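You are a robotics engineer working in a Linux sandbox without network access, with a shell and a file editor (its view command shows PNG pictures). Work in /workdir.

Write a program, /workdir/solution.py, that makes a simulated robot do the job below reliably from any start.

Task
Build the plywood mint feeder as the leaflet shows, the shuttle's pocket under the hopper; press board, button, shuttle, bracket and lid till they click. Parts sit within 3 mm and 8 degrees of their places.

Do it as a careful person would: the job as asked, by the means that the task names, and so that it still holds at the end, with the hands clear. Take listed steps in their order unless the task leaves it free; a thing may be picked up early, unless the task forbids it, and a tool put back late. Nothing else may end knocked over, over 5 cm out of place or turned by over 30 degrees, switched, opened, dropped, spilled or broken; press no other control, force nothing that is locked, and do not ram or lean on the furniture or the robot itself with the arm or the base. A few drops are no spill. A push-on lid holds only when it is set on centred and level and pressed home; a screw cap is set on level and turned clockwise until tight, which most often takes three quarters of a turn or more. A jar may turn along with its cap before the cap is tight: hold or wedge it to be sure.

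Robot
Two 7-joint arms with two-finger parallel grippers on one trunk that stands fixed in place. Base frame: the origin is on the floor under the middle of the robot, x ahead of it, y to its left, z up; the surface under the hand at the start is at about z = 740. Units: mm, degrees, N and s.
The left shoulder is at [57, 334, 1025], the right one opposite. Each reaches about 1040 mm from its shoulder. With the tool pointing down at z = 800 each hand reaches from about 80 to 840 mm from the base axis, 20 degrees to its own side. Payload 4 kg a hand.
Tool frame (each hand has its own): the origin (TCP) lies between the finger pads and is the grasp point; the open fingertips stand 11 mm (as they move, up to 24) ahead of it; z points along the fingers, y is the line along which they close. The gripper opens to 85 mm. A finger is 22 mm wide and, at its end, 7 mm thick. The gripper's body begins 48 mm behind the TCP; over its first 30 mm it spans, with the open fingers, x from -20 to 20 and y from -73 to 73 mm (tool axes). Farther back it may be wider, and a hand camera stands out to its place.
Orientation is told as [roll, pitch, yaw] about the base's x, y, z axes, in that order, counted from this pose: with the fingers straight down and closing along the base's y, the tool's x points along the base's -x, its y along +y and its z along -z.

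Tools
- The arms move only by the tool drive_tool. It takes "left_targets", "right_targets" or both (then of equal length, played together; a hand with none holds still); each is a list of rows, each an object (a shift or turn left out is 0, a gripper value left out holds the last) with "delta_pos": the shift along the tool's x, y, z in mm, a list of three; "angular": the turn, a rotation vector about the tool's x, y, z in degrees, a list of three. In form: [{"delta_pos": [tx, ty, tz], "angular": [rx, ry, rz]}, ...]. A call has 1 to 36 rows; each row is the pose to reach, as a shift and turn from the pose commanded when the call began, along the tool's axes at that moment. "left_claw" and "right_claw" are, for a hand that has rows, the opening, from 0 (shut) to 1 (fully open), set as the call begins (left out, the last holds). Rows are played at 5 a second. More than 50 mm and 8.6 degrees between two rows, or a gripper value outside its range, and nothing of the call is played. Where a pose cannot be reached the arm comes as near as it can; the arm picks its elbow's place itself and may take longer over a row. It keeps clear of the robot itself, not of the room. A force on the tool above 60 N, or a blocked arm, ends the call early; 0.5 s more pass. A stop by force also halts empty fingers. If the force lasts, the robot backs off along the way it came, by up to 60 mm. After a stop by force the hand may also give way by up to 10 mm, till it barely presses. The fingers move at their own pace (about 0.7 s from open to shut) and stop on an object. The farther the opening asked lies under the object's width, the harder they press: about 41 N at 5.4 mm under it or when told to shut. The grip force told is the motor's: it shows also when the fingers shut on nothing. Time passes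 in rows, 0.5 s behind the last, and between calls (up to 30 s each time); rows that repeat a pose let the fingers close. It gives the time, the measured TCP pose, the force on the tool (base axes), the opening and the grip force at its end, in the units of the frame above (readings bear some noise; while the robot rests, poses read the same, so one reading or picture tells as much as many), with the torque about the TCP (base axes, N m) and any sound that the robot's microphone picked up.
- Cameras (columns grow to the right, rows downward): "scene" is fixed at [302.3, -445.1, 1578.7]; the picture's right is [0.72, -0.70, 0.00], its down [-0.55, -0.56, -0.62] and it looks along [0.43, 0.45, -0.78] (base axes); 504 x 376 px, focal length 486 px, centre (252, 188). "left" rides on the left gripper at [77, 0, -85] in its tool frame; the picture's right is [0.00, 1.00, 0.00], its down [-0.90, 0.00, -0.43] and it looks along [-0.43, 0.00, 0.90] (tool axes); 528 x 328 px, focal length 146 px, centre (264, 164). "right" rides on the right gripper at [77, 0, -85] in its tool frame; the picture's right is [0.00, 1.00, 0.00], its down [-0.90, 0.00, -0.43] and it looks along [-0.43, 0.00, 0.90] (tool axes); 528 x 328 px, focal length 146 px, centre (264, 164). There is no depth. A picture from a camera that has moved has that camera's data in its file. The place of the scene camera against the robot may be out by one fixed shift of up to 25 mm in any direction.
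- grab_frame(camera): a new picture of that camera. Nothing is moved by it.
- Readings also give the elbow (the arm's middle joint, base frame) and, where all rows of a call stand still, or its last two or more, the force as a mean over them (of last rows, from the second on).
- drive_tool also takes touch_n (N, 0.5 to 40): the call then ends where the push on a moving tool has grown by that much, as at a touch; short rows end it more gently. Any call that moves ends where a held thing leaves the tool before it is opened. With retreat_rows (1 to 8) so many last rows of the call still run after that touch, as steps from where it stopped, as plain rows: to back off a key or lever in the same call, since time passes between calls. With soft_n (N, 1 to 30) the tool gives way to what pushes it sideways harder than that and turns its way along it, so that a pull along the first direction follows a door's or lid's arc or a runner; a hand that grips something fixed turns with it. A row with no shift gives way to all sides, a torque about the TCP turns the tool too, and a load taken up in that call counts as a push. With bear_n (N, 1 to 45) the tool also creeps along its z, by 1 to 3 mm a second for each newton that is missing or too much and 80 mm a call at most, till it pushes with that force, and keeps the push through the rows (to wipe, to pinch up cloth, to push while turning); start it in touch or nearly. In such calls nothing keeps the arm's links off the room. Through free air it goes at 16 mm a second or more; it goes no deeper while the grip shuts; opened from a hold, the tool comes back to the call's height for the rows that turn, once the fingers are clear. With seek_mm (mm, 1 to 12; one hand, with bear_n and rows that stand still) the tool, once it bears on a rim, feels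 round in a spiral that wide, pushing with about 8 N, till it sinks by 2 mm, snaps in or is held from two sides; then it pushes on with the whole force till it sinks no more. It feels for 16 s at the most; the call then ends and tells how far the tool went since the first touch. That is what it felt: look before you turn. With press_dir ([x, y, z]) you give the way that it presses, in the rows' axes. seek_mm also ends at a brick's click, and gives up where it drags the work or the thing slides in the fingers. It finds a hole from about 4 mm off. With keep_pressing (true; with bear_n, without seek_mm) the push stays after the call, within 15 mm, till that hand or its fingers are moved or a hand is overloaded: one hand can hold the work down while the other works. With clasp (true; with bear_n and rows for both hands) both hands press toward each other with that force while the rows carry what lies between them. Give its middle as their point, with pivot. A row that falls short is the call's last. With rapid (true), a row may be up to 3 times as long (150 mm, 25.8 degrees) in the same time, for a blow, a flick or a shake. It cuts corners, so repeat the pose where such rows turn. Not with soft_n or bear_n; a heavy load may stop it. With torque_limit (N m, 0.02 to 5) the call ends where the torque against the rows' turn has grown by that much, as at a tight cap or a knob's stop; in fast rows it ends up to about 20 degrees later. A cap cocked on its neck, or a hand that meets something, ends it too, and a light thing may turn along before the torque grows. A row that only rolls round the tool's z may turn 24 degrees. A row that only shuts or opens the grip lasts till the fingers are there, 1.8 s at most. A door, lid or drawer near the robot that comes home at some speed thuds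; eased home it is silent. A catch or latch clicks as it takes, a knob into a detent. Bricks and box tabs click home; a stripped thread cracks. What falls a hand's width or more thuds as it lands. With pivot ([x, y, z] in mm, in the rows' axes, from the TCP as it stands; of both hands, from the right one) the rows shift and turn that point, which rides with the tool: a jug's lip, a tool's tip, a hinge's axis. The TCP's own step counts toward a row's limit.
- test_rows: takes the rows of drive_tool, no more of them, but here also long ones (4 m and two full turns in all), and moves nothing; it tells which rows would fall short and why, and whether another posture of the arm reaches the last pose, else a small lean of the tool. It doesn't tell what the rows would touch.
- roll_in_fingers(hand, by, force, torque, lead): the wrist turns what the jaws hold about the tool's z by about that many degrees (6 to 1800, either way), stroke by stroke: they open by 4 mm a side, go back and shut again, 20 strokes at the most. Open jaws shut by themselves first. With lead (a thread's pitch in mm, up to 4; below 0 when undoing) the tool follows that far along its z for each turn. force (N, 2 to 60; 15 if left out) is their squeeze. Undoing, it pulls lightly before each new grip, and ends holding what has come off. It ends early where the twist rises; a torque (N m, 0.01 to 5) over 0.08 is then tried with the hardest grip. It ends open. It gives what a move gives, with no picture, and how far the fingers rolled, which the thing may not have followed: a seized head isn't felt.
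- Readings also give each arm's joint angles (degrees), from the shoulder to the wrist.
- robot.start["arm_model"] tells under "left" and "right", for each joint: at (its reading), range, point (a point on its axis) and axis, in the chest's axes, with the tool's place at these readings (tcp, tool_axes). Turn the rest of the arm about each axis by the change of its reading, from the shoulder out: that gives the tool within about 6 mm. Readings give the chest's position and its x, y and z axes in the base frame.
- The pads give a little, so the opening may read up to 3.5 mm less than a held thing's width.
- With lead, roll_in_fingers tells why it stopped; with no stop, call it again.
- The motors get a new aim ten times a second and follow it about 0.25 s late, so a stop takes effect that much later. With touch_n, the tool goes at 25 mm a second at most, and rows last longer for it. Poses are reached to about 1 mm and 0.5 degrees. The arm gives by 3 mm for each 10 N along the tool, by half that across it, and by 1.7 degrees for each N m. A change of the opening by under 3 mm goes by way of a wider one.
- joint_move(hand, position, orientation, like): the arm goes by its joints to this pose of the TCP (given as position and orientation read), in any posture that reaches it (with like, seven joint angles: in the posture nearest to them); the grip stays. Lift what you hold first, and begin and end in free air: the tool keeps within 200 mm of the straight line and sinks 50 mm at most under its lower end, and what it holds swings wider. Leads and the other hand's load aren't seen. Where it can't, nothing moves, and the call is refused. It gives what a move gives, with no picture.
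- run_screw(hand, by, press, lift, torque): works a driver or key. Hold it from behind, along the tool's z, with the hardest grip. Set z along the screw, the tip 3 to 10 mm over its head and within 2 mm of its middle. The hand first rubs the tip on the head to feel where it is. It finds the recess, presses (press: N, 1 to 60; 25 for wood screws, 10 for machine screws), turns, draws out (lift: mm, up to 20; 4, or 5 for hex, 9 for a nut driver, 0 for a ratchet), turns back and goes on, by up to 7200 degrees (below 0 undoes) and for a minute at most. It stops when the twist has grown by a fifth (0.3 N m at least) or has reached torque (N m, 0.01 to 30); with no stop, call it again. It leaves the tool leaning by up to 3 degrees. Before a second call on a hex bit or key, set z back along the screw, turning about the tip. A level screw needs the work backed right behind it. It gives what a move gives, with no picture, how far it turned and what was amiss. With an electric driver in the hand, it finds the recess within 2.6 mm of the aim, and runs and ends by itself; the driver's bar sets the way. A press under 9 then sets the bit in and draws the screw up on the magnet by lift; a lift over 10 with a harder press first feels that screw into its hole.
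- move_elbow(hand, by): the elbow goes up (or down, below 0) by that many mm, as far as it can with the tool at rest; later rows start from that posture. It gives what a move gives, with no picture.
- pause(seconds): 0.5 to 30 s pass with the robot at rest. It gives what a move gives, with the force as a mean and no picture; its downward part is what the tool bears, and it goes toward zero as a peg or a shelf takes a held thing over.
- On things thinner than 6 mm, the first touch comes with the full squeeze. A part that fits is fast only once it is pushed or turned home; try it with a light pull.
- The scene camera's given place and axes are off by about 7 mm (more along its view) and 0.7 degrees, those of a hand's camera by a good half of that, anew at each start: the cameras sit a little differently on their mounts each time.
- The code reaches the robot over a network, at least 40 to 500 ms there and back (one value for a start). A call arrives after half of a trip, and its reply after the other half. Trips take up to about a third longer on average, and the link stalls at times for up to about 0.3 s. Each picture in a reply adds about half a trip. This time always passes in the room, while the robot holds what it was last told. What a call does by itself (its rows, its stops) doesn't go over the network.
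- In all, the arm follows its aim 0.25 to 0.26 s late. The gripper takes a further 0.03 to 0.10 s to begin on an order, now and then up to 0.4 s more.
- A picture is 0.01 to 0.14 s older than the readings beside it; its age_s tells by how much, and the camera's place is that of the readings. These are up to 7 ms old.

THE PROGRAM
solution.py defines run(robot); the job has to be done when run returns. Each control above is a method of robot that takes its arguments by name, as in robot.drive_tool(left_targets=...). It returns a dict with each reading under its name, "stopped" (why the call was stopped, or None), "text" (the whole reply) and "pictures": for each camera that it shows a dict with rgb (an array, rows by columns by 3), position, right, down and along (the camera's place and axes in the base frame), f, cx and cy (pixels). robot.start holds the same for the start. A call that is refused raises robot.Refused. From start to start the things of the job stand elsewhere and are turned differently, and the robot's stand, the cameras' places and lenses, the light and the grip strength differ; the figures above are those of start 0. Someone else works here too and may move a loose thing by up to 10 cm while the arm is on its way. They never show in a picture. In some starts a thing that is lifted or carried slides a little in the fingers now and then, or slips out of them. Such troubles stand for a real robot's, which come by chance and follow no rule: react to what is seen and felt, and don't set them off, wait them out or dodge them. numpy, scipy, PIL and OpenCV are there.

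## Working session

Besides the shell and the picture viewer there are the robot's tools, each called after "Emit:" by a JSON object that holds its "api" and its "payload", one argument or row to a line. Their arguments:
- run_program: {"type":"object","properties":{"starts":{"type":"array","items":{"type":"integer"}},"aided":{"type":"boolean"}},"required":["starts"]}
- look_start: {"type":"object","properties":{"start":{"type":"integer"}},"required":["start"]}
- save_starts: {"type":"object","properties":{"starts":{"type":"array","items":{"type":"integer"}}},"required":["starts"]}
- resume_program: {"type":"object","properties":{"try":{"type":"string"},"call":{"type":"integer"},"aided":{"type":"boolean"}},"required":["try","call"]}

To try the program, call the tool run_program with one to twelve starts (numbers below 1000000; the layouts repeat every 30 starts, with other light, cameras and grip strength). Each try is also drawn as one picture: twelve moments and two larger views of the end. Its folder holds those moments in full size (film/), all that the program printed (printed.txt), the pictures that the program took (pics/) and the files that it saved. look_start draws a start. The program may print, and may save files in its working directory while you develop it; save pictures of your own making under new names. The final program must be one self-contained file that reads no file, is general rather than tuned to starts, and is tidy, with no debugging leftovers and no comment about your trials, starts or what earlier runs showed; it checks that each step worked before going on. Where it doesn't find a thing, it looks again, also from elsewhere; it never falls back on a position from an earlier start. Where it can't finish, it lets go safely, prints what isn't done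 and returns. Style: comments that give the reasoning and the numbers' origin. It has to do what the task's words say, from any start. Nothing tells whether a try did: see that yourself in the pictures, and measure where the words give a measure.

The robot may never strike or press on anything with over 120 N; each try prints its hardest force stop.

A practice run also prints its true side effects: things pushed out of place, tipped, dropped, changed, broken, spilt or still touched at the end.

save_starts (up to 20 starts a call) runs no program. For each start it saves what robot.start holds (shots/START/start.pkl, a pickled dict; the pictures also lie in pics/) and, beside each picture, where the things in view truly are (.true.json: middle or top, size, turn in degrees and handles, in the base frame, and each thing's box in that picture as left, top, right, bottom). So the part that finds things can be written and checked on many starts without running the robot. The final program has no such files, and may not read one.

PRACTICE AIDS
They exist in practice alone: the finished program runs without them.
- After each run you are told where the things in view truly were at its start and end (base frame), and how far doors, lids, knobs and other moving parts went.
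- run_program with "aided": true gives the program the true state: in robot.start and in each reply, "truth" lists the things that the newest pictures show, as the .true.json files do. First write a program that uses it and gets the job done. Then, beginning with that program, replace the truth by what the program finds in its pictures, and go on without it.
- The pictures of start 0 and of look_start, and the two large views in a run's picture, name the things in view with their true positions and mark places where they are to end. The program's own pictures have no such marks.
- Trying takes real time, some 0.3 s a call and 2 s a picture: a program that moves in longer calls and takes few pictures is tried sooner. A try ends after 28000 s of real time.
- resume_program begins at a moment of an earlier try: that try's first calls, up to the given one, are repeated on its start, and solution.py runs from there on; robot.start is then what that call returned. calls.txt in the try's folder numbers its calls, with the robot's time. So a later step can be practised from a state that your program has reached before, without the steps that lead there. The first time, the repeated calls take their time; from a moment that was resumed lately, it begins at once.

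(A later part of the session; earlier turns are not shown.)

Emit:
{"api": "run_program", "payload": {
  "starts": [45,32,34,36,38,40,42,44,46,48,61,63],
  "aided": true
}}

```text
start 45: the program ran to its end; ended at 681 s after 299 calls; force stops 0; side effects: none; picture: runs/026_start45/film.png
truly, at the start (base frame, mm): feeder base middle [412.0, 80.0, 769.0], turned 30.0 degrees; micro servo middle [739.0, 135.0, 757.0], turned -60.0 degrees; catch cup middle [756.0, -67.0, 755.0], turned 179.0 degrees; feeder wall middle [650.0, 245.0, 783.0], turned -90.0 degrees; feeder wall middle [650.0, 190.0, 783.0], turned -90.0 degrees; feeder deck middle [659.0, -37.0, 747.0], turned -104.0 degrees; hopper tube middle [531.0, -103.0, 782.0], turned 46.0 degrees; feeder controller board middle [566.0, 264.0, 745.0], turned -82.0 degrees; feed button middle [736.0, -279.0, 751.0], turned -39.0 degrees; mint shuttle middle [486.0, -259.0, 749.0], turned -19.0 degrees; hopper bracket middle [583.0, -174.0, 748.0], turned -177.0 degrees; hopper lid middle [568.0, -238.0, 746.0], turned -167.0 degrees
truly, at the end (base frame, mm): feeder base middle [413.0, 80.0, 769.0], turned 29.0 degrees; hopper lid middle [418.0, 118.0, 910.0], turned -135.0 degrees; yellow banana plug middle [492.0, -745.0, 746.0], turned -90.0 degrees
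The feeder is built.

start 32: the program ran to its end; ended at 667 s after 347 calls; force stops 0; side effects: none; picture: runs/026_start32/film.png
truly, at the start (base frame, mm): feeder base middle [625.0, 17.0, 769.0], turned -90.0 degrees; micro servo middle [476.0, 108.0, 757.0], turned 141.0 degrees; catch cup middle [452.0, 331.0, 755.0], turned -131.0 degrees; feeder wall middle [600.0, 345.0, 783.0], turned -90.0 degrees; feeder wall middle [600.0, 290.0, 783.0], turned -90.0 degrees; feeder deck middle [475.0, -288.0, 747.0], turned -160.0 degrees; hopper tube middle [685.0, 172.0, 782.0], turned 32.0 degrees; feeder controller board middle [463.0, 233.0, 745.0], turned -22.0 degrees; feed button middle [402.0, -112.0, 751.0], turned -168.0 degrees; mint shuttle middle [417.0, -20.0, 749.0], turned -16.0 degrees; hopper bracket middle [692.0, -308.0, 748.0], turned -62.0 degrees; hopper lid middle [655.0, -158.0, 746.0], turned 1.0 degrees; feeder leaflet middle [874.0, 87.0, 873.0], turned -82.0 degrees
truly, at the end (base frame, mm): feeder base middle [540.0, -21.0, 769.0], turned -90.0 degrees; feeder wall middle [574.0, -97.0, 783.0], turned -90.0 degrees; feed button middle [504.0, -72.0, 768.0], turned -168.0 degrees; yellow banana plug middle [442.0, -645.0, 746.0], turned -90.0 degrees
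Trying again: the base is not where it was.
The feeder is built.

start 34: the program ran to its end; ended at 711 s after 314 calls; force stops 0; side effects: none; picture: runs/026_start34/film.png
truly, at the start (base frame, mm): feeder base middle [643.0, 30.0, 769.0], turned -93.0 degrees; micro servo middle [686.0, 410.0, 757.0], turned 17.0 degrees; catch cup middle [496.0, 134.0, 755.0], turned 17.0 degrees; feeder wall middle [650.0, 345.0, 783.0], turned -90.0 degrees; feeder wall middle [650.0, 290.0, 783.0], turned -90.0 degrees; feeder deck middle [630.0, -205.0, 759.0], turned -90.0 degrees; hopper tube middle [624.0, -342.0, 782.0], turned 149.0 degrees; feeder controller board middle [442.0, 37.0, 745.0], turned 24.0 degrees; feed button middle [488.0, -317.0, 751.0], turned -129.0 degrees; mint shuttle middle [436.0, -194.0, 749.0], turned 32.0 degrees; hopper bracket middle [807.0, -331.0, 748.0], turned 118.0 degrees; hopper lid middle [755.0, -136.0, 746.0], turned 75.0 degrees
truly, at the end (base frame, mm): feeder base middle [581.0, 0.0, 769.0], turned -90.0 degrees; catch cup middle [603.0, 31.0, 770.0], turned 17.0 degrees; feeder wall middle [616.0, -75.0, 783.0], turned -90.0 degrees; feeder wall middle [615.0, 76.0, 783.0], turned -90.0 degrees; feeder deck middle [615.0, 1.0, 820.0], turned -90.0 degrees; hopper tube middle [611.0, -21.0, 870.0], turned 179.0 degrees; feeder controller board middle [545.0, 39.0, 764.0], turned -90.0 degrees; feed button middle [545.0, -52.0, 768.0], turned -98.0 degrees; mint shuttle middle [629.0, -19.0, 829.0], turned -89.0 degrees; hopper bracket middle [611.0, -35.0, 829.0], turned -89.0 degrees; hopper lid middle [611.0, -21.0, 910.0], turned 89.0 degrees; yellow banana plug middle [492.0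, -645.0, 746.0], turned -90.0 degrees
The feeder is built.

start 36: the program ran to its end; ended at 674 s after 347 calls; force stops 0; side effects: none; picture: runs/026_start36/film.png
truly, at the start (base frame, mm): feeder base middle [643.0, -169.0, 769.0], turned -14.0 degrees; micro servo middle [781.0, 87.0, 757.0], turned -83.0 degrees; catch cup middle [705.0, 41.0, 755.0], turned -121.0 degrees; feeder wall middle [700.0, 195.0, 783.0], turned -90.0 degrees; feeder wall middle [700.0, 140.0, 783.0], turned -90.0 degrees; feeder deck middle [720.0, -468.0, 754.0], turned 105.0 degrees; hopper tube middle [813.0, -475.0, 782.0], turned 77.0 degrees; feeder controller board middle [576.0, 6.0, 745.0], turned 66.0 degrees; feed button middle [480.0, -83.0, 751.0], turned -16.0 degrees; mint shuttle middle [553.0, -414.0, 749.0], turned 125.0 degrees; hopper bracket middle [514.0, -313.0, 748.0], turned 59.0 degrees; hopper lid middle [471.0, -223.0, 746.0], turned -52.0 degrees
truly, at the end (base frame, mm): 
Trying again: a part has popped out.
The feeder is built.

start 38: the program ran to its end; ended at 638 s after 302 calls; force stops 0; side effects: none; picture: runs/026_start38/film.png
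truly, at the start (base frame, mm): feeder base middle [657.0, -7.0, 769.0], turned 26.0 degrees; micro servo middle [396.0, -119.0, 757.0], turned -129.0 degrees; catch cup middle [695.0, 146.0, 755.0], turned -73.0 degrees; feeder wall middle [600.0, 345.0, 783.0], turned -90.0 degrees; feeder wall middle [600.0, 290.0, 783.0], turned -90.0 degrees; feeder deck middle [582.0, -280.0, 756.0], turned -91.0 degrees; hopper tube middle [479.0, -1.0, 782.0], turned -7.0 degrees; feeder controller board middle [481.0, 262.0, 745.0], turned 39.0 degrees; feed button middle [578.0, 154.0, 751.0], turned 112.0 degrees; mint shuttle middle [700.0, -263.0, 749.0], turned 15.0 degrees; hopper bracket middle [304.0, -161.0, 748.0], turned -36.0 degrees; hopper lid middle [459.0, 98.0, 746.0], turned 49.0 degrees; feeder leaflet middle [906.0, 122.0, 873.0], turned -89.0 degrees
truly, at the end (base frame, mm): feeder base middle [359.0, 138.0, 769.0], turned -120.0 degrees; catch cup middle [394.0, 154.0, 770.0], turned -89.0 degrees; feeder wall middle [351.0, 56.0, 783.0], turned -120.0 degrees; feeder wall middle [427.0, 187.0, 783.0], turned -120.0 degrees; feeder deck middle [389.0, 121.0, 820.0], turned -120.0 degrees; hopper tube middle [375.0, 104.0, 870.0], turned -8.0 degrees; feeder controller board middle [348.0, 190.0, 764.0], turned -121.0 degrees; feed button middle [302.0, 112.0, 768.0], turned 59.0 degrees; mint shuttle middle [391.0, 98.0, 829.0], turned -120.0 degrees; hopper bracket middle [368.0, 93.0, 829.0], turned -121.0 degrees; hopper lid middle [375.0, 104.0, 910.0], turned 64.0 degrees; yellow banana plug middle [442.0, -645.0, 746.0], turned -90.0 degrees
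The feeder is built.

start 40: the program ran to its end; ended at 580 s after 308 calls; force stops 0; side effects: none; picture: runs/026_start40/film.png
truly, at the start (base frame, mm): feeder base middle [759.0, -36.0, 769.0], turned 89.0 degrees; micro servo middle [623.0, 94.0, 757.0], turned 173.0 degrees; catch cup middle [748.0, 310.0, 755.0], turned 137.0 degrees; feeder wall middle [700.0, 245.0, 783.0], turned -90.0 degrees; feeder wall middle [700.0, 190.0, 783.0], turned -90.0 degrees; feeder deck middle [684.0, -345.0, 759.0], turned 99.0 degrees; hopper tube middle [526.0, -210.0, 782.0], turned -81.0 degrees; feeder controller board middle [603.0, -131.0, 745.0], turned -130.0 degrees; feed button middle [511.0, -150.0, 751.0], turned 112.0 degrees; mint shuttle middle [593.0, -305.0, 749.0], turned 6.0 degrees; hopper bracket middle [730.0, -185.0, 748.0], turned -77.0 degrees; hopper lid middle [655.0, 147.0, 746.0], turned -10.0 degrees
truly, at the end (base frame, mm): feeder base middle [520.0, 20.0, 769.0], turned 120.0 degrees; feeder wall middle [529.0, -63.0, 783.0], turned -60.0 degrees; feeder deck middle [491.0, 3.0, 820.0], turned 120.0 degrees; feeder controller board middle [571.0, 4.0, 764.0], turned 120.0 degrees; feed button middle [525.0, 83.0, 768.0], turned 126.0 degrees
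The feeder is built.

start 42: the program ran to its end; ended at 755 s after 337 calls; force stops 0; side effects: none; picture: runs/026_start42/film.png
truly, at the start (base frame, mm): feeder base middle [500.0, -164.0, 769.0], turned 43.0 degrees; micro servo middle [593.0, 22.0, 757.0], turned 67.0 degrees; catch cup middle [611.0, 246.0, 755.0], turned 47.0 degrees; feeder wall middle [600.0, 145.0, 783.0], turned -90.0 degrees; feeder wall middle [600.0, 90.0, 783.0], turned -90.0 degrees; feeder deck middle [591.0, -452.0, 759.0], turned 104.0 degrees; hopper tube middle [533.0, 9.0, 782.0], turned -101.0 degrees; feeder controller board middle [504.0, 157.0, 745.0], turned -87.0 degrees; feed button middle [658.0, -44.0, 751.0], turned 128.0 degrees; mint shuttle middle [416.0, -413.0, 749.0], turned -39.0 degrees; hopper bracket middle [700.0, -443.0, 748.0], turned -11.0 degrees; hopper lid middle [659.0, -111.0, 746.0], turned 164.0 degrees; gear motor middle [493.0, 893.0, 751.0], turned 4.0 degrees
truly, at the end (base frame, mm): feeder base middle [361.0, -79.0, 769.0], turned 30.0 degrees; catch cup middle [323.0, -77.0, 770.0], turned 2.0 degrees; feeder wall middle [278.0, -88.0, 783.0], turned -150.0 degrees; feeder wall middle [410.0, -12.0, 783.0], turned -150.0 degrees; feeder deck middle [344.0, -50.0, 820.0], turned 30.0 degrees; hopper tube middle [366.0, -43.0, 870.0], turned -117.0 degrees; feeder controller board middle [345.0, -130.0, 764.0], turned 30.0 degrees; feed button middle [424.0, -85.0, 768.0], turned 143.0 degrees; mint shuttle middle [355.0, -29.0, 829.0], turned 29.0 degrees; hopper bracket middle [377.0, -36.0, 829.0], turned 30.0 degrees; hopper lid middle [365.0, -43.0, 910.0], turned -164.0 degrees
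Trying again: the base is not where it was.
The feeder is built.

start 44: the program ran to its end; ended at 811 s after 307 calls; force stops 0; side effects: none; picture: runs/026_start44/film.png
truly, at the start (base frame, mm): feeder base middle [712.0, -134.0, 769.0], turned 13.0 degrees; micro servo middle [503.0, 11.0, 757.0], turned 166.0 degrees; catch cup middle [694.0, 6.0, 755.0], turned -164.0 degrees; feeder wall middle [700.0, 195.0, 783.0], turned -90.0 degrees; feeder wall middle [700.0, 140.0, 783.0], turned -90.0 degrees; feeder deck middle [479.0, -166.0, 747.0], turned 167.0 degrees; hopper tube middle [847.0, -254.0, 782.0], turned -8.0 degrees; feeder controller board middle [455.0, 88.0, 745.0], turned 89.0 degrees; feed button middle [603.0, -462.0, 751.0], turned -71.0 degrees; mint shuttle middle [604.0, -344.0, 749.0], turned -63.0 degrees; hopper bracket middle [756.0, -462.0, 748.0], turned 126.0 degrees; hopper lid middle [460.0, -302.0, 746.0], turned 152.0 degrees
truly, at the end (base frame, mm): feeder base middle [608.0, -15.0, 784.0], turned 7.0 degrees; micro servo middle [439.0, 56.0, 757.0], turned 162.0 degrees; catch cup middle [697.0, 26.0, 756.0], turned -168.0 degrees; feeder wall middle [700.0, 195.0, 783.0], turned -90.0 degrees; feeder wall middle [700.0, 140.0, 783.0], turned -90.0 degrees; feeder deck middle [479.0, -166.0, 747.0], turned 167.0 degrees; hopper tube middle [847.0, -254.0, 782.0], turned -8.0 degrees; feeder controller board middle [575.0, -55.0, 772.0], turned 6.0 degrees; feed button middle [603.0, -462.0, 751.0], turned -71.0 degrees; mint shuttle middle [604.0, -344.0, 749.0], turned -63.0 degrees; hopper bracket middle [756.0, -462.0, 748.0], turned 126.0 degrees; hopper lid middle [460.0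, -302.0, 746.0], turned 152.0 degrees
Trying again: the part left the fingers.
Trying again: the base was not found.
Trying again: the base was not found.
Trying again: the base was not found.
Trying again: the base was not found.
Giving up: the base was not found.
Not put in: button, cup, servo, wall, wall, deck, shuttle, bracket, tube, lid.

start 46: the program ran to its end; ended at 610 s after 311 calls; force stops 0; side effects: none; picture: runs/026_start46/film.png
truly, at the start (base frame, mm): feeder base middle [638.0, 63.0, 769.0], turned 161.0 degrees; micro servo middle [659.0, 252.0, 757.0], turned 119.0 degrees; catch cup middle [380.0, 207.0, 755.0], turned 96.0 degrees; feeder wall middle [600.0, 295.0, 783.0], turned -90.0 degrees; feeder wall middle [600.0, 240.0, 783.0], turned -90.0 degrees; feeder deck middle [677.0, -338.0, 751.0], turned -118.0 degrees; hopper tube middle [483.0, 74.0, 782.0], turned -94.0 degrees; feeder controller board middle [429.0, 291.0, 745.0], turned -94.0 degrees; feed button middle [439.0, 9.0, 751.0], turned 11.0 degrees; mint shuttle middle [407.0, -325.0, 749.0], turned 172.0 degrees; hopper bracket middle [417.0, -218.0, 748.0], turned 57.0 degrees; hopper lid middle [742.0, -178.0, 746.0], turned 112.0 degrees; feeder leaflet middle [889.0, -1.0, 873.0], turned -89.0 degrees
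truly, at the end (base frame, mm): feeder base middle [519.0, -80.0, 769.0], turned -150.0 degrees; catch cup middle [557.0, -83.0, 770.0], turned 80.0 degrees; feeder wall middle [602.0, -71.0, 783.0], turned -150.0 degrees; feeder wall middle [471.0, -147.0, 783.0], turned -150.0 degrees; feeder deck middle [537.0, -108.0, 820.0], turned -150.0 degrees; feeder controller board middle [535.0, -29.0, 764.0], turned -150.0 degrees; feed button middle [456.0, -75.0, 768.0], turned -3.0 degrees; mint shuttle middle [526.0, -131.0, 829.0], turned -150.0 degrees; hopper bracket middle [504.0, -123.0, 829.0], turned -150.0 degrees; hopper lid middle [515.0, -116.0, 910.0], turned 126.0 degrees; yellow banana plug middle [442.0, -695.0, 746.0], turned -90.0 degrees
Trying again: the fingers did not close on the deck.
The feeder is built.

start 48: the program ran to its end; ended at 650 s after 340 calls; force stops 0; side effects: none; picture: runs/026_start48/film.png
truly, at the start (base frame, mm): feeder base middle [488.0, -91.0, 769.0], turned 67.0 degrees; micro servo middle [662.0, 240.0, 757.0], turned 55.0 degrees; catch cup middle [679.0, 88.0, 755.0], turned 150.0 degrees; feeder wall middle [650.0, 195.0, 783.0], turned -90.0 degrees; feeder wall middle [650.0, 140.0, 783.0], turned -90.0 degrees; feeder deck middle [788.0, -215.0, 747.0], turned -97.0 degrees; hopper tube middle [542.0, -277.0, 782.0], turned 5.0 degrees; feeder controller board middle [512.0, 113.0, 745.0], turned -127.0 degrees; feed button middle [670.0, -141.0, 751.0], turned -90.0 degrees; mint shuttle middle [442.0, -291.0, 749.0], turned 28.0 degrees; hopper bracket middle [691.0, -362.0, 750.0], turned -144.0 degrees; hopper lid middle [693.0, -217.0, 746.0], turned 151.0 degrees
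truly, at the end (base frame, mm): feeder base middle [488.0, -91.0, 769.0], turned 67.0 degrees; feeder wall middle [428.0, -148.0, 783.0], turned -112.0 degrees; feeder wall middle [486.0, -8.0, 783.0], turned -112.0 degrees; feeder deck middle [457.0, -78.0, 820.0], turned 68.0 degrees; hopper tube middle [470.0, -60.0, 870.0], turned 33.0 degrees; feeder controller board middle [507.0, -141.0, 764.0], turned 67.0 degrees; feed button middle [541.0, -57.0, 768.0], turned -82.0 degrees; mint shuttle middle [452.0, -54.0, 829.0], turned 68.0 degrees; hopper bracket middle [475.0, -47.0, 829.0], turned 69.0 degrees; hopper lid middle [470.0, -60.0, 910.0], turned 176.0 degrees
Trying again: a part has popped out.
The feeder is built.

start 61: the program ran to its end; ended at 918 s after 399 calls; force stops 0; side effects: none; picture: runs/026_start61/film.png
truly, at the start (base frame, mm): feeder base middle [569.0, -86.0, 769.0], turned -84.0 degrees; micro servo middle [726.0, -34.0, 757.0], turned 125.0 degrees; catch cup middle [397.0, -78.0, 755.0], turned 73.0 degrees; feeder wall middle [600.0, 195.0, 783.0], turned -90.0 degrees; feeder wall middle [600.0, 140.0, 783.0], turned -90.0 degrees; feeder deck middle [605.0, -398.0, 758.0], turned 97.0 degrees; hopper tube middle [747.0, 37.0, 782.0], turned 40.0 degrees; feeder controller board middle [613.0, 74.0, 745.0], turned -28.0 degrees; feed button middle [744.0, -96.0, 751.0], turned -95.0 degrees; mint shuttle middle [737.0, -175.0, 749.0], turned 37.0 degrees; hopper bracket middle [563.0, -259.0, 748.0], turned 175.0 degrees; hopper lid middle [442.0, -298.0, 746.0], turned 83.0 degrees
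truly, at the end (base frame, mm): feeder base middle [501.0, -21.0, 769.0], turned -60.0 degrees; catch cup middle [504.0, 17.0, 770.0], turned 89.0 degrees; feeder wall middle [492.0, 62.0, 783.0], turned -60.0 degrees; feeder deck middle [530.0, -4.0, 820.0], turned -60.0 degrees; hopper tube middle [538.0, -24.0, 870.0], turned 26.0 degrees; feeder controller board middle [450.0, -5.0, 764.0], turned -59.0 degrees; feed button middle [496.0, -84.0, 768.0], turned -35.0 degrees; mint shuttle middle [552.0, -14.0, 829.0], turned -60.0 degrees; hopper bracket middle [544.0, -36.0, 829.0], turned -60.0 degrees; hopper lid middle [538.0, -24.0, 910.0], turned 115.0 degrees
Trying again: the fingers did not close on the deck.
Trying again: the fingers did not close on the deck.
Trying again: the fingers did not close on the deck.
Trying again: the fingers did not close on the deck.
Trying again: the fingers did not close on the deck.
The feeder is built.

start 63: the program ran to its end; ended at 735 s after 372 calls; force stops 0; side effects: none; picture: runs/026_start63/film.png
truly, at the start (base frame, mm): feeder base middle [694.0, -130.0, 769.0], turned 90.0 degrees; micro servo middle [571.0, -189.0, 757.0], turned 43.0 degrees; catch cup middle [462.0, -23.0, 755.0], turned -109.0 degrees; feeder wall middle [700.0, 195.0, 783.0], turned -90.0 degrees; feeder wall middle [700.0, 140.0, 783.0], turned -90.0 degrees; feeder deck middle [685.0, -406.0, 759.0], turned 96.0 degrees; hopper tube middle [804.0, -270.0, 782.0], turned 144.0 degrees; feeder controller board middle [732.0, 71.0, 745.0], turned 104.0 degrees; feed button middle [611.0, -316.0, 751.0], turned -158.0 degrees; mint shuttle middle [550.0, -3.0, 749.0], turned 168.0 degrees; hopper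 bracket middle [476.0, -149.0, 748.0], turned -101.0 degrees; hopper lid middle [811.0, 8.0, 746.0], turned -152.0 degrees
truly, at the end (base frame, mm): feeder base middle [420.0, 100.0, 769.0], turned -180.0 degrees; catch cup middle [451.0, 78.0, 770.0], turned -94.0 degrees; feeder wall middle [496.0, 67.0, 783.0], turned -180.0 degrees; feeder wall middle [344.0, 67.0, 783.0], turned -180.0 degrees; feeder deck middle [420.0, 67.0, 820.0], turned -180.0 degrees; hopper tube middle [399.0, 72.0, 870.0], turned -170.0 degrees; feeder controller board middle [458.0, 137.0, 764.0], turned 180.0 degrees; feed button middle [368.0, 136.0, 768.0], turned -98.0 degrees; mint shuttle middle [400.0, 53.0, 829.0], turned -179.0 degrees; hopper bracket middle [385.0, 71.0, 829.0], turned -179.0 degrees; hopper lid middle [399.0, 72.0, 910.0], turned 179.0 degrees
The feeder is built.
```

```bash
cd /workdir; python3 dev/ev.py 026 | cut -c1-700; sed -n 16,40p runs/026_start44/log.txt | cut -c1-200; for s in 36 48; do grep -B9 -A14 "popped" runs/026_start$s/log.txt | grep -v "  base \|miss \|reply " | sed "s/{'stopped.*'heard'/{'heard'/" | cut -c1-150; echo; done
```

```text
== 32 ok !the base is not where it was! f:base 0.75 e1 t0/0; take base 0/0 p0.0;
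== 34 ok down 9; take bracket 15/6 p0.0;
== 36 ok !a part has popped out! down 0; take lid 0/0 p0.0;
== 38 ok 
== 40 BAD: ['servo True?'] 
== 42 ok !the base is not where it was! f:base 0.79 e1 t0/0; take base 0/0 p0.0;
== 44 BAD: ['board True <T [ 69.6 -51.3 -44.5] y1 t10/0>', 'button False <T [ -28.6 -459.2  -68.7] y0 t0/0>', 'cup False <T [190.4 -39.2 -66.9] y0 t3/0>', 'servo False <T [-100.5  -17.9 -100.9] y157 t0/0>', 'wall False <T [248.3  62.1 -52.7] y85 t0/0>', 'wall False <T [ 96.3  62.1 -52.7] y85 t0/0>', 'deck False <T [ -74.5 -223.6 -125.3] y162 t0/0>', 'shuttle False <T [  14.9 -424.9 -132.4] y-68 t0/0>', 'bracket False <T [ 140.6 -538.5 -135.3] y121 t8/0>', 'tube False <T [ 262.6 -339.2 -141.8] y0 t0/0>', 'lid False <T [-127.2 -353.4 -215.9] y0 t0/0>'] 
  [170] slip f:base 0.22 e15 t10/0; f:base 0.19 e15 t10/0; f:base 0.24 e15 t10/0; !the base was not found! f:base 0.10 e18 t10/0; f:base 0.13 e17 t10/0; f:base 0.23 e16 t10/0; !the base was not found! f:base 0.22 e15 t10/0; f:base 0.14 e16 t10/0; f:base 0.24 e16 t10/0; !the base was not found! f:base 0.22 e15 t10/0; f:base 0.09 e19 t10/0; f:base 0.25 e16 t10/0; !the base was not found! f:base 0.10 e18 t10/0; f:base 0.12 e17 t10/0; f:base 0.25 e15 t10/0;
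== 45 ok 
== 46 ok !the fingers did not close on the deck! f:deck 0.94 e1 t0/0; take deck 0/0 p0.0;
== 48 ok down 0; take deck 15/15 p0.0; !a part has popped out! down 0; take tube 0/0 p0.0;
== 61 ok !the fingers did not close on the deck! f:deck 0.87 e1 t13/12; take deck 13/26 p5.2; !the fingers did not close on the deck! f:deck 0.89 e1 t13/13; take deck 13/1 p4.8; !the fingers did not close on the deck! f:deck 0.88 e1 t13/12; take deck 3/16 p6.4; !the fingers did not close on the deck! f:deck 0.90 e0 t13/13; take deck 27/29 p4.7; down 0; take deck 14/0 p6.4; !the fingers did not close on the deck! f:deck 0.89 e1 t6/6; take deck 15/9 p0.0;
== 63 ok down 0; take board 0/0 p0.0; down 0; take lid 0/0 p0.0;
[130/45] confirm board [0.69, 0.54] moved [0.2 0.2] False <T [ 0.  -0.9  0. ] y0 t0/0>
(v1)[134/48] take board right tilt 0/0 pinch 0.0 w 54 cost 0.8 off [ 0.5 -0.  -0.3]
[135/50]   grip taken board o 53.8 f 37.9 0.66 | 0.67 [-0.1  0.  -0. ] [ 0.  -0.1 -0.2] <T [-0.8  0.3 -0.4] y0 t0/0>
(v2)[141/53]   grip hover board o 53.8 f 37.5 0.62 | 0.62 [ 0. -0. -0.] [ 0.  0. -0.] | 0.62 [ 0. -0. -0.] [ 0.  0. -0.] <T [-0.   0.1 -0.5] y0 t0/0>
(v3)[141/53]   base 0.76 shift [ 0.2 -0.2] turn -0.00 <T [ 0.3 -0.7 -0.5] y0 t0/0>
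[143/54]   settled: [-0.2 -0.4  6.9] [ 0.1  0.2 -0.4] F [ 0.1 -0.3  0. ] o 53.8 
[147/55]   5 N: [ 0.5 -0.5 -0.1] [-0.2  0.  -0.3] F [-3.9 -0.8  4.3] o 53.8 {'heard': 'snap'} 
[153/61]   base 0.78 shift [0.4 0.1] turn 0.03 <T [-0.1 -0.7 -0.5] y0 t0/0>
[153/61]   seated board 0.69 misfit 0.09 [-0.2 -0.1  0.1] [ 0.5 -0.1 -0.4] <T [ 0.1  0.  -0.1] y-0 t0/0> <T [-0.1 -0.2 -0. ] y-1 t0/0>
(v4)(v5)[160/64] confirm base [0.85] moved [0.4 0.1] False <T [-0.4 -0.7 -0.5] y1 t0/0>
(v6)[165/66] take base right tilt 15/15 pinch 0.0 w 18 cost 0.8 off [0.7 0.7 0.1]
[166/68]   grip taken base o 18.2 f 37.9 0.81 | 0.82 [ 0.1 -0.2  0. ] [-0.   0.1 -0.1] <T [ 0.2 -0.  -0.2] y-0 t0/0>
(v7)[170/70]     miss right [ 91.8 -90.5  32.2] 5.0 {}
[170/70]     reply right {} F [-1.5  2.7  0.4] {'stopped': 'stopped in row 11 (right hand): the held thing left the tool; the commanded pose is now the measured one', 'stopped in row 11 (right hand)':
[170/70] TROUBLE the part left the fingers
[194/81] find again base 0.22 (array([611.8, -16.7, 740. ]), 5, 0) <T [-3.8  1.7 14.5] y2 t10/0>
(v8)(v9)(v10)[251/110]   moved servo 0.66 (np.float64(78.42535490416404), np.float64(4.157114220698343)) <T [ 0.2 -1.   0. ] y-0 t0/0>
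[251/110] find again base 0.19 (array([612.8, -12.8, 740. ]), 9, 0) <T [-4.8 -2.2 14.5] y-2 t10/0>
(v11)(v12)(v13)[294/117] find again base 0.24 (array([612.1, -11.7, 740. ]), 8, 0) <T [-4.1 -3.3 14.5] y-1 t10/0>
(v14)(v15)(v16)[294/117] TROUBLE the base was not found
[320/127] find again base 0.10 (array([619.2, -16.6, 740. ]), 3, 0) <T [-11.2   1.6  14.5] y4 t10/0>
(v17)(v18)(v19)[377/156] find again base 0.13 (array([615.2, -11.1, 740. ]), 11, 0) <T [-7.2 -3.9 14.5] y-4 t10/0>
(v20)(v21)(v22)[419/163] find again base 0.23 (array([612.9, -10.9, 740. ]), 9, 0) <T [-4.9 -4.1 14.5] y-2 t10/0>
(v23)(v24)(v25)[419/163] TROUBLE the base was not found
[446/173] find again base 0.22 (array([611.6, -16.8, 740. ]), 5, 0) <T [-3.6  1.8 14.5] y2 t10/0>
[504/268]   seated tube 0.41 misfit 0.31 [-1.2 -0.3  0.5] [0.4 0.8 0.2] <T [ 0.2  0.5 -0.5] y0 t0/1> <T [ 0.4 -0.2  0. ] y0 t0/0>
(v53)(v54)[510/270] confirm lid [0.81] moved [0.2 0. ] False <T [ 0.4 -0.4  0.1] y0 t0/0>
(v55)[513/272] take lid right tilt 0/0 pinch 0.0 w 34 cost 1.0 off [ 0.6 -0.6 -0.2]
[515/274]   grip taken lid o 33.6 f 10.4 0.43 | 0.82 [1.  0.3 0. ] [-0.8  1.2  0.2] <T [ 0.2 -0.1  0.1] y0 t0/0>
(v56)[520/277]   grip hover lid o 33.6 f 10.3 0.82 | 0.83 [-0.  -0.   0.2] [ 0. -0.  0.] | 0.83 [-0.  -0.   0.2] [ 0. -0.  0.] <T [0.6 0.3 0.4] y0 t0/
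[524/280]   settled: [ 0.1  0.4 13.4] [-0.  -0.1 -0.2] F [-0.8 -0.2 -0.2] o 33.6 
[526/281]   lowered: [-0.2  0.9  7.5] [ 0.  -0.  -0.2] F [0.  0.2 0.6] o 33.6 {'heard': 'pop', 'stopped in row 7 (right hand)': "the force on the tool
[526/281] TROUBLE a part has popped out
[531/284]   grip hover lid o 33.6 f 10.4 0.67 | 0.73 [ 0.  -0.  -0.7] [ 0.  0. -0.] | 0.73 [ 0.  -0.  -0.7] [ 0.  0. -0.] <T [ 0.2 -0.2 -0.3] y0 t5/0>
(v58)[536/286] set down lid lean 0 off [ 0.7  2.  -1. ] force [0.  0.1 3.2]
[539/289] confirm lid [0.79] moved [0.6 0. ] False <T [0.1 0.4 0.1] y0 t0/0>
(v59)[560/296] prod bracket left 4 N [-0.1 -0.1 -0.5] [0.6 0.6 4.1] {'heard': 'snap'} 
[580/302] confirm lid [0.81] moved [0.1 0. ] False <T [0.2 0.5 0.1] y0 t0/0>
(v60)[583/304] take lid right tilt 0/0 pinch 0.0 w 34 cost 0.8 off [-0.2 -0.2 -0.4]
[584/306]   grip taken lid o 33.3 f 7.8 0.76 | 0.83 [-0.1  0.3 -0. ] [-1.3  1.  -0.4] <T [-1.  -0.3  0.1] y0 t0/0>
(v61)[590/309]   grip hover lid o 33.3 f 8.2 0.83 | 0.84 [-0.  -0.   0.2] [ 0. -0.  0.] | 0.84 [-0.  -0.   0.2] [ 0. -0.  0.] <T [-0.7 -0.1 -0.1] y0 t
[591/310]   settled: [ 0.2 -0.1 13. ] [-0.1 -0.1  0.1] F [-0.7 -0.4  0.4] o 33.3 
[594/311]   lowered: [-0.4 -1.3  3.3] [-0.1 -0.1  0.1] F [0.2 0.  0.2] o 33.3 
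[598/316]   seated lid 0.88 misfit 0.43 [ 0.2 -1.   0.6] [ 1.  -0.4  1.5] <T [0.  0.1 1. ] y0 t0/1> <T [ 0.4 -1.   1.6] y0 t0/0>
(v63)(v64)[619/323] brace left [-0.4 -0.6 -0.7] [ 0.6 -0.9 -0.9] [ 0.4  0.3 11.5] 

[452/246]   seated bracket 0.70 misfit 0.21 [ 0.5 -0.1 -0.5] [-0.1 -0.1  0.4] <T [-0.6 -0.2 -0. ] y0 t0/0> <T [-0.4  0.2 -0.5] y1 t0/0>
(v48)(v49)[464/248] confirm tube [0.88] moved [0.8 0. ] False <T [ 0.4  0.3 -0.5] y0 t0/0>
(v50)[468/250] take tube right tilt 0/0 pinch 0.0 w 28 cost 0.6 off [ 0.1 -0.6 -0.2]
[469/252]   grip taken tube o 26.7 f 9.3 0.64 | 0.85 [-1.4  0.9 -0. ] [-0.1 -1.4 -0.7] <T [-0.8  0.3 -0.6] y0 t0/0>
(v51)[475/255]   grip hover tube o 26.7 f 8.7 0.10 | *0.58 [ 0.   0.  23.8] [-0.  0.  0.] | *0.58 [ 0.   0.  23.8] [-0.  0.  0.] <T [ 1.3  1.6 20.6] y
[483/262]   settled: [-0.3 -0.  15.5] [ 0.2 -0.1  0.4] F [-0.5 -0.6 -0.1] o 26.7 
[485/263]   lowered: [-0.4 -0.2  7. ] [ 0.2 -0.1  0.4] F [ 0.5 -0.2 -0.3] o 26.7 {'heard': 'pop', 'stopped in row 8 (right hand)': "the force on the t
[485/263] TROUBLE a part has popped out
[491/266]   grip hover tube o 26.7 f 8.4 0.65 | 0.65 [-0.   0.   0.1] [-0. -0.  0.] | 0.65 [-0.   0.   0.1] [-0. -0.  0.] <T [ 1.6  1.6 -3.3] y0 t2/0>
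(v53)[497/269] set down tube lean 0 off [ 0.4  0.  -3.3] force [0.  0.  4.4]
[499/272] confirm tube [1.0] moved [3. 0.] False <T [ 0.4 -0.2 -0.5] y0 t0/0>
(v54)[510/277] prod bracket right 4 N [ 0.5  0.6 -0.6] [-0.6  0.8  4.6] {'heard': 'snap'} 
[524/280] confirm tube [0.92] moved [0.5 0. ] False <T [-0.  -0.4 -0.5] y0 t0/0>
(v55)[529/282] take tube right tilt 0/0 pinch 0.0 w 28 cost 0.6 off [0.8 0.7 0.2]
[530/284]   grip taken tube o 27.6 f 11.7 0.54 | 0.88 [-1.3 -0.1 -0. ] [ 1.  -1.1 -0.2] <T [-0.7  0.6 -0.6] y0 t0/0>
(v56)[535/287]   grip hover tube o 27.6 f 11.1 0.61 | 0.62 [-0.  0.  0.] [0. 0. 0.] | 0.62 [-0.  0.  0.] [0. 0. 0.] <T [-1.   1.1  0.1] y0 t0/0>
[537/288]   settled: [-0.   0.4 17.2] [ 0.   0.  -0.3] F [0.5 0.1 0.6] o 27.6 
[540/289]   lowered: [ 1.  -0.8  2.6] [0.  0.  0.2] F [ 0.2 -0.6 -0.3] o 27.6 
[545/294]   seated tube 0.64 misfit 0.49 [ 0.7 -1.3  0.3] [-0.2  0.2  0.2] <T [-0.9  0.6 -0.3] y0 t0/0> <T [ 0.3 -0.2  0. ] y0 t0/0>
(v58)(v59)[552/296] confirm lid [0.82] moved [0.4 0. ] False <T [-0.  -0.4  0.1] y0 t0/0>
```

View /workdir/runs/026_start44/film.png

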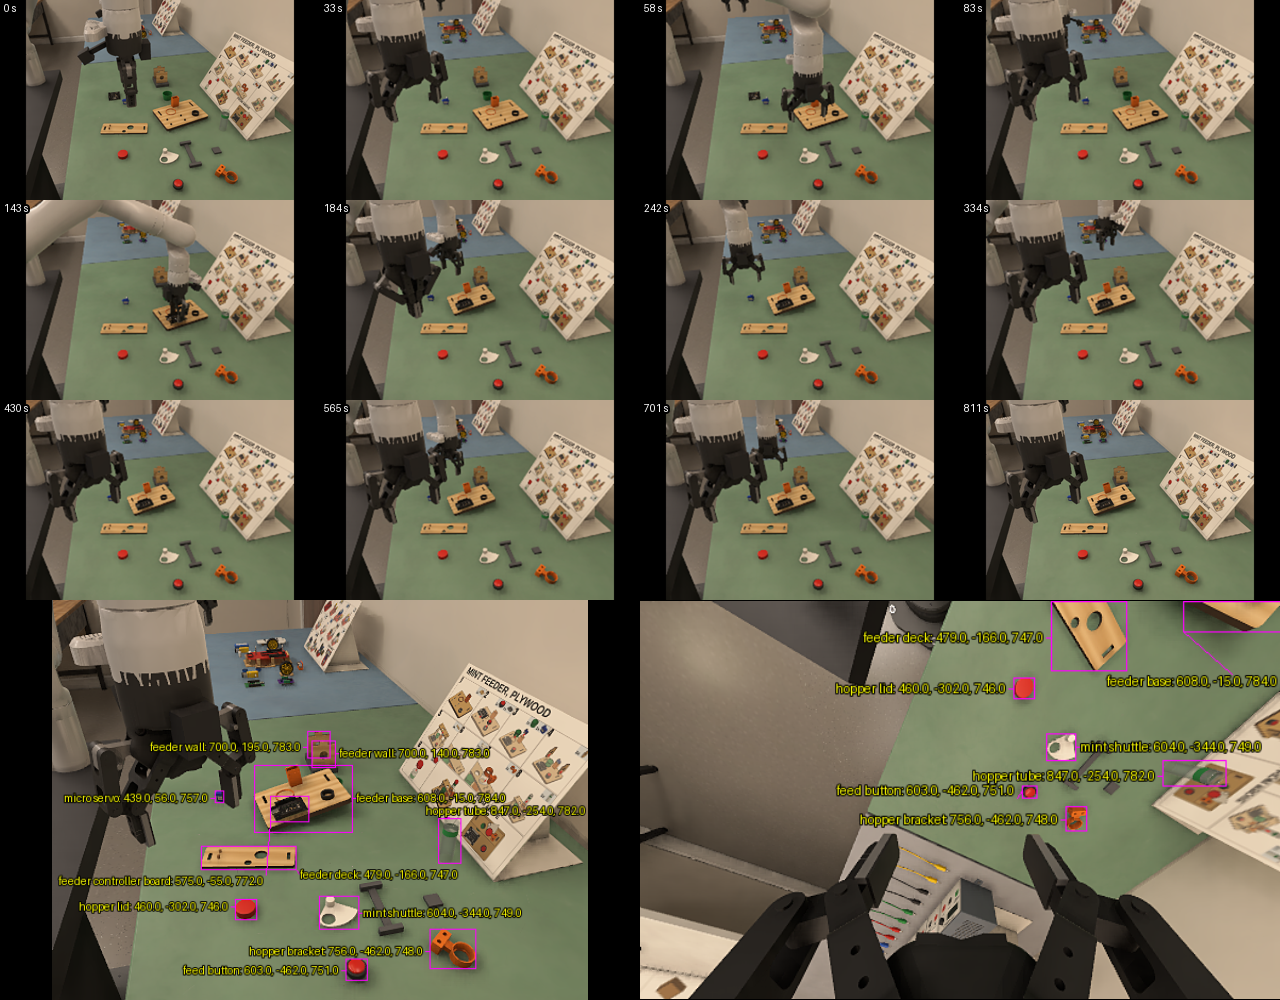

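```bash
cd /workdir; ls; wc -l src/*.py dev/z_debug.py; cat build.py
```

```text
build.py
dev
pics
runs
shots
solution.py
src
start0
   235 src/a_geom.py
   216 src/b_parts.py
   316 src/c_vision.py
   330 src/d_search.py
   225 src/e_arm.py
   319 src/f_plan.py
   661 src/g_job.py
   100 dev/z_debug.py
  2402 total
"""python3 build.py [final | drop P SEED] : joins src/ into solution.py"""
import glob,sys,re
s=''.join(open(f).read() for f in sorted(glob.glob('/workdir/src/?_*.py')))
if 'final' in sys.argv:
    s=''.join(l for l in s.splitlines(True) if not l.rstrip().endswith('#D'))
    assert 'dbg' not in s
else:
    d=open('/workdir/dev/z_debug.py').read()
    if 'drop' in sys.argv: d=d.replace('_DROP = 0.0',f'_DROP, _SEED = {sys.argv[2]}, {sys.argv[3]}')
    s+=d
compile(s,'solution.py','exec')
open('/workdir/solution.py','w').write(s); print(len(s.splitlines()),'lines')
```

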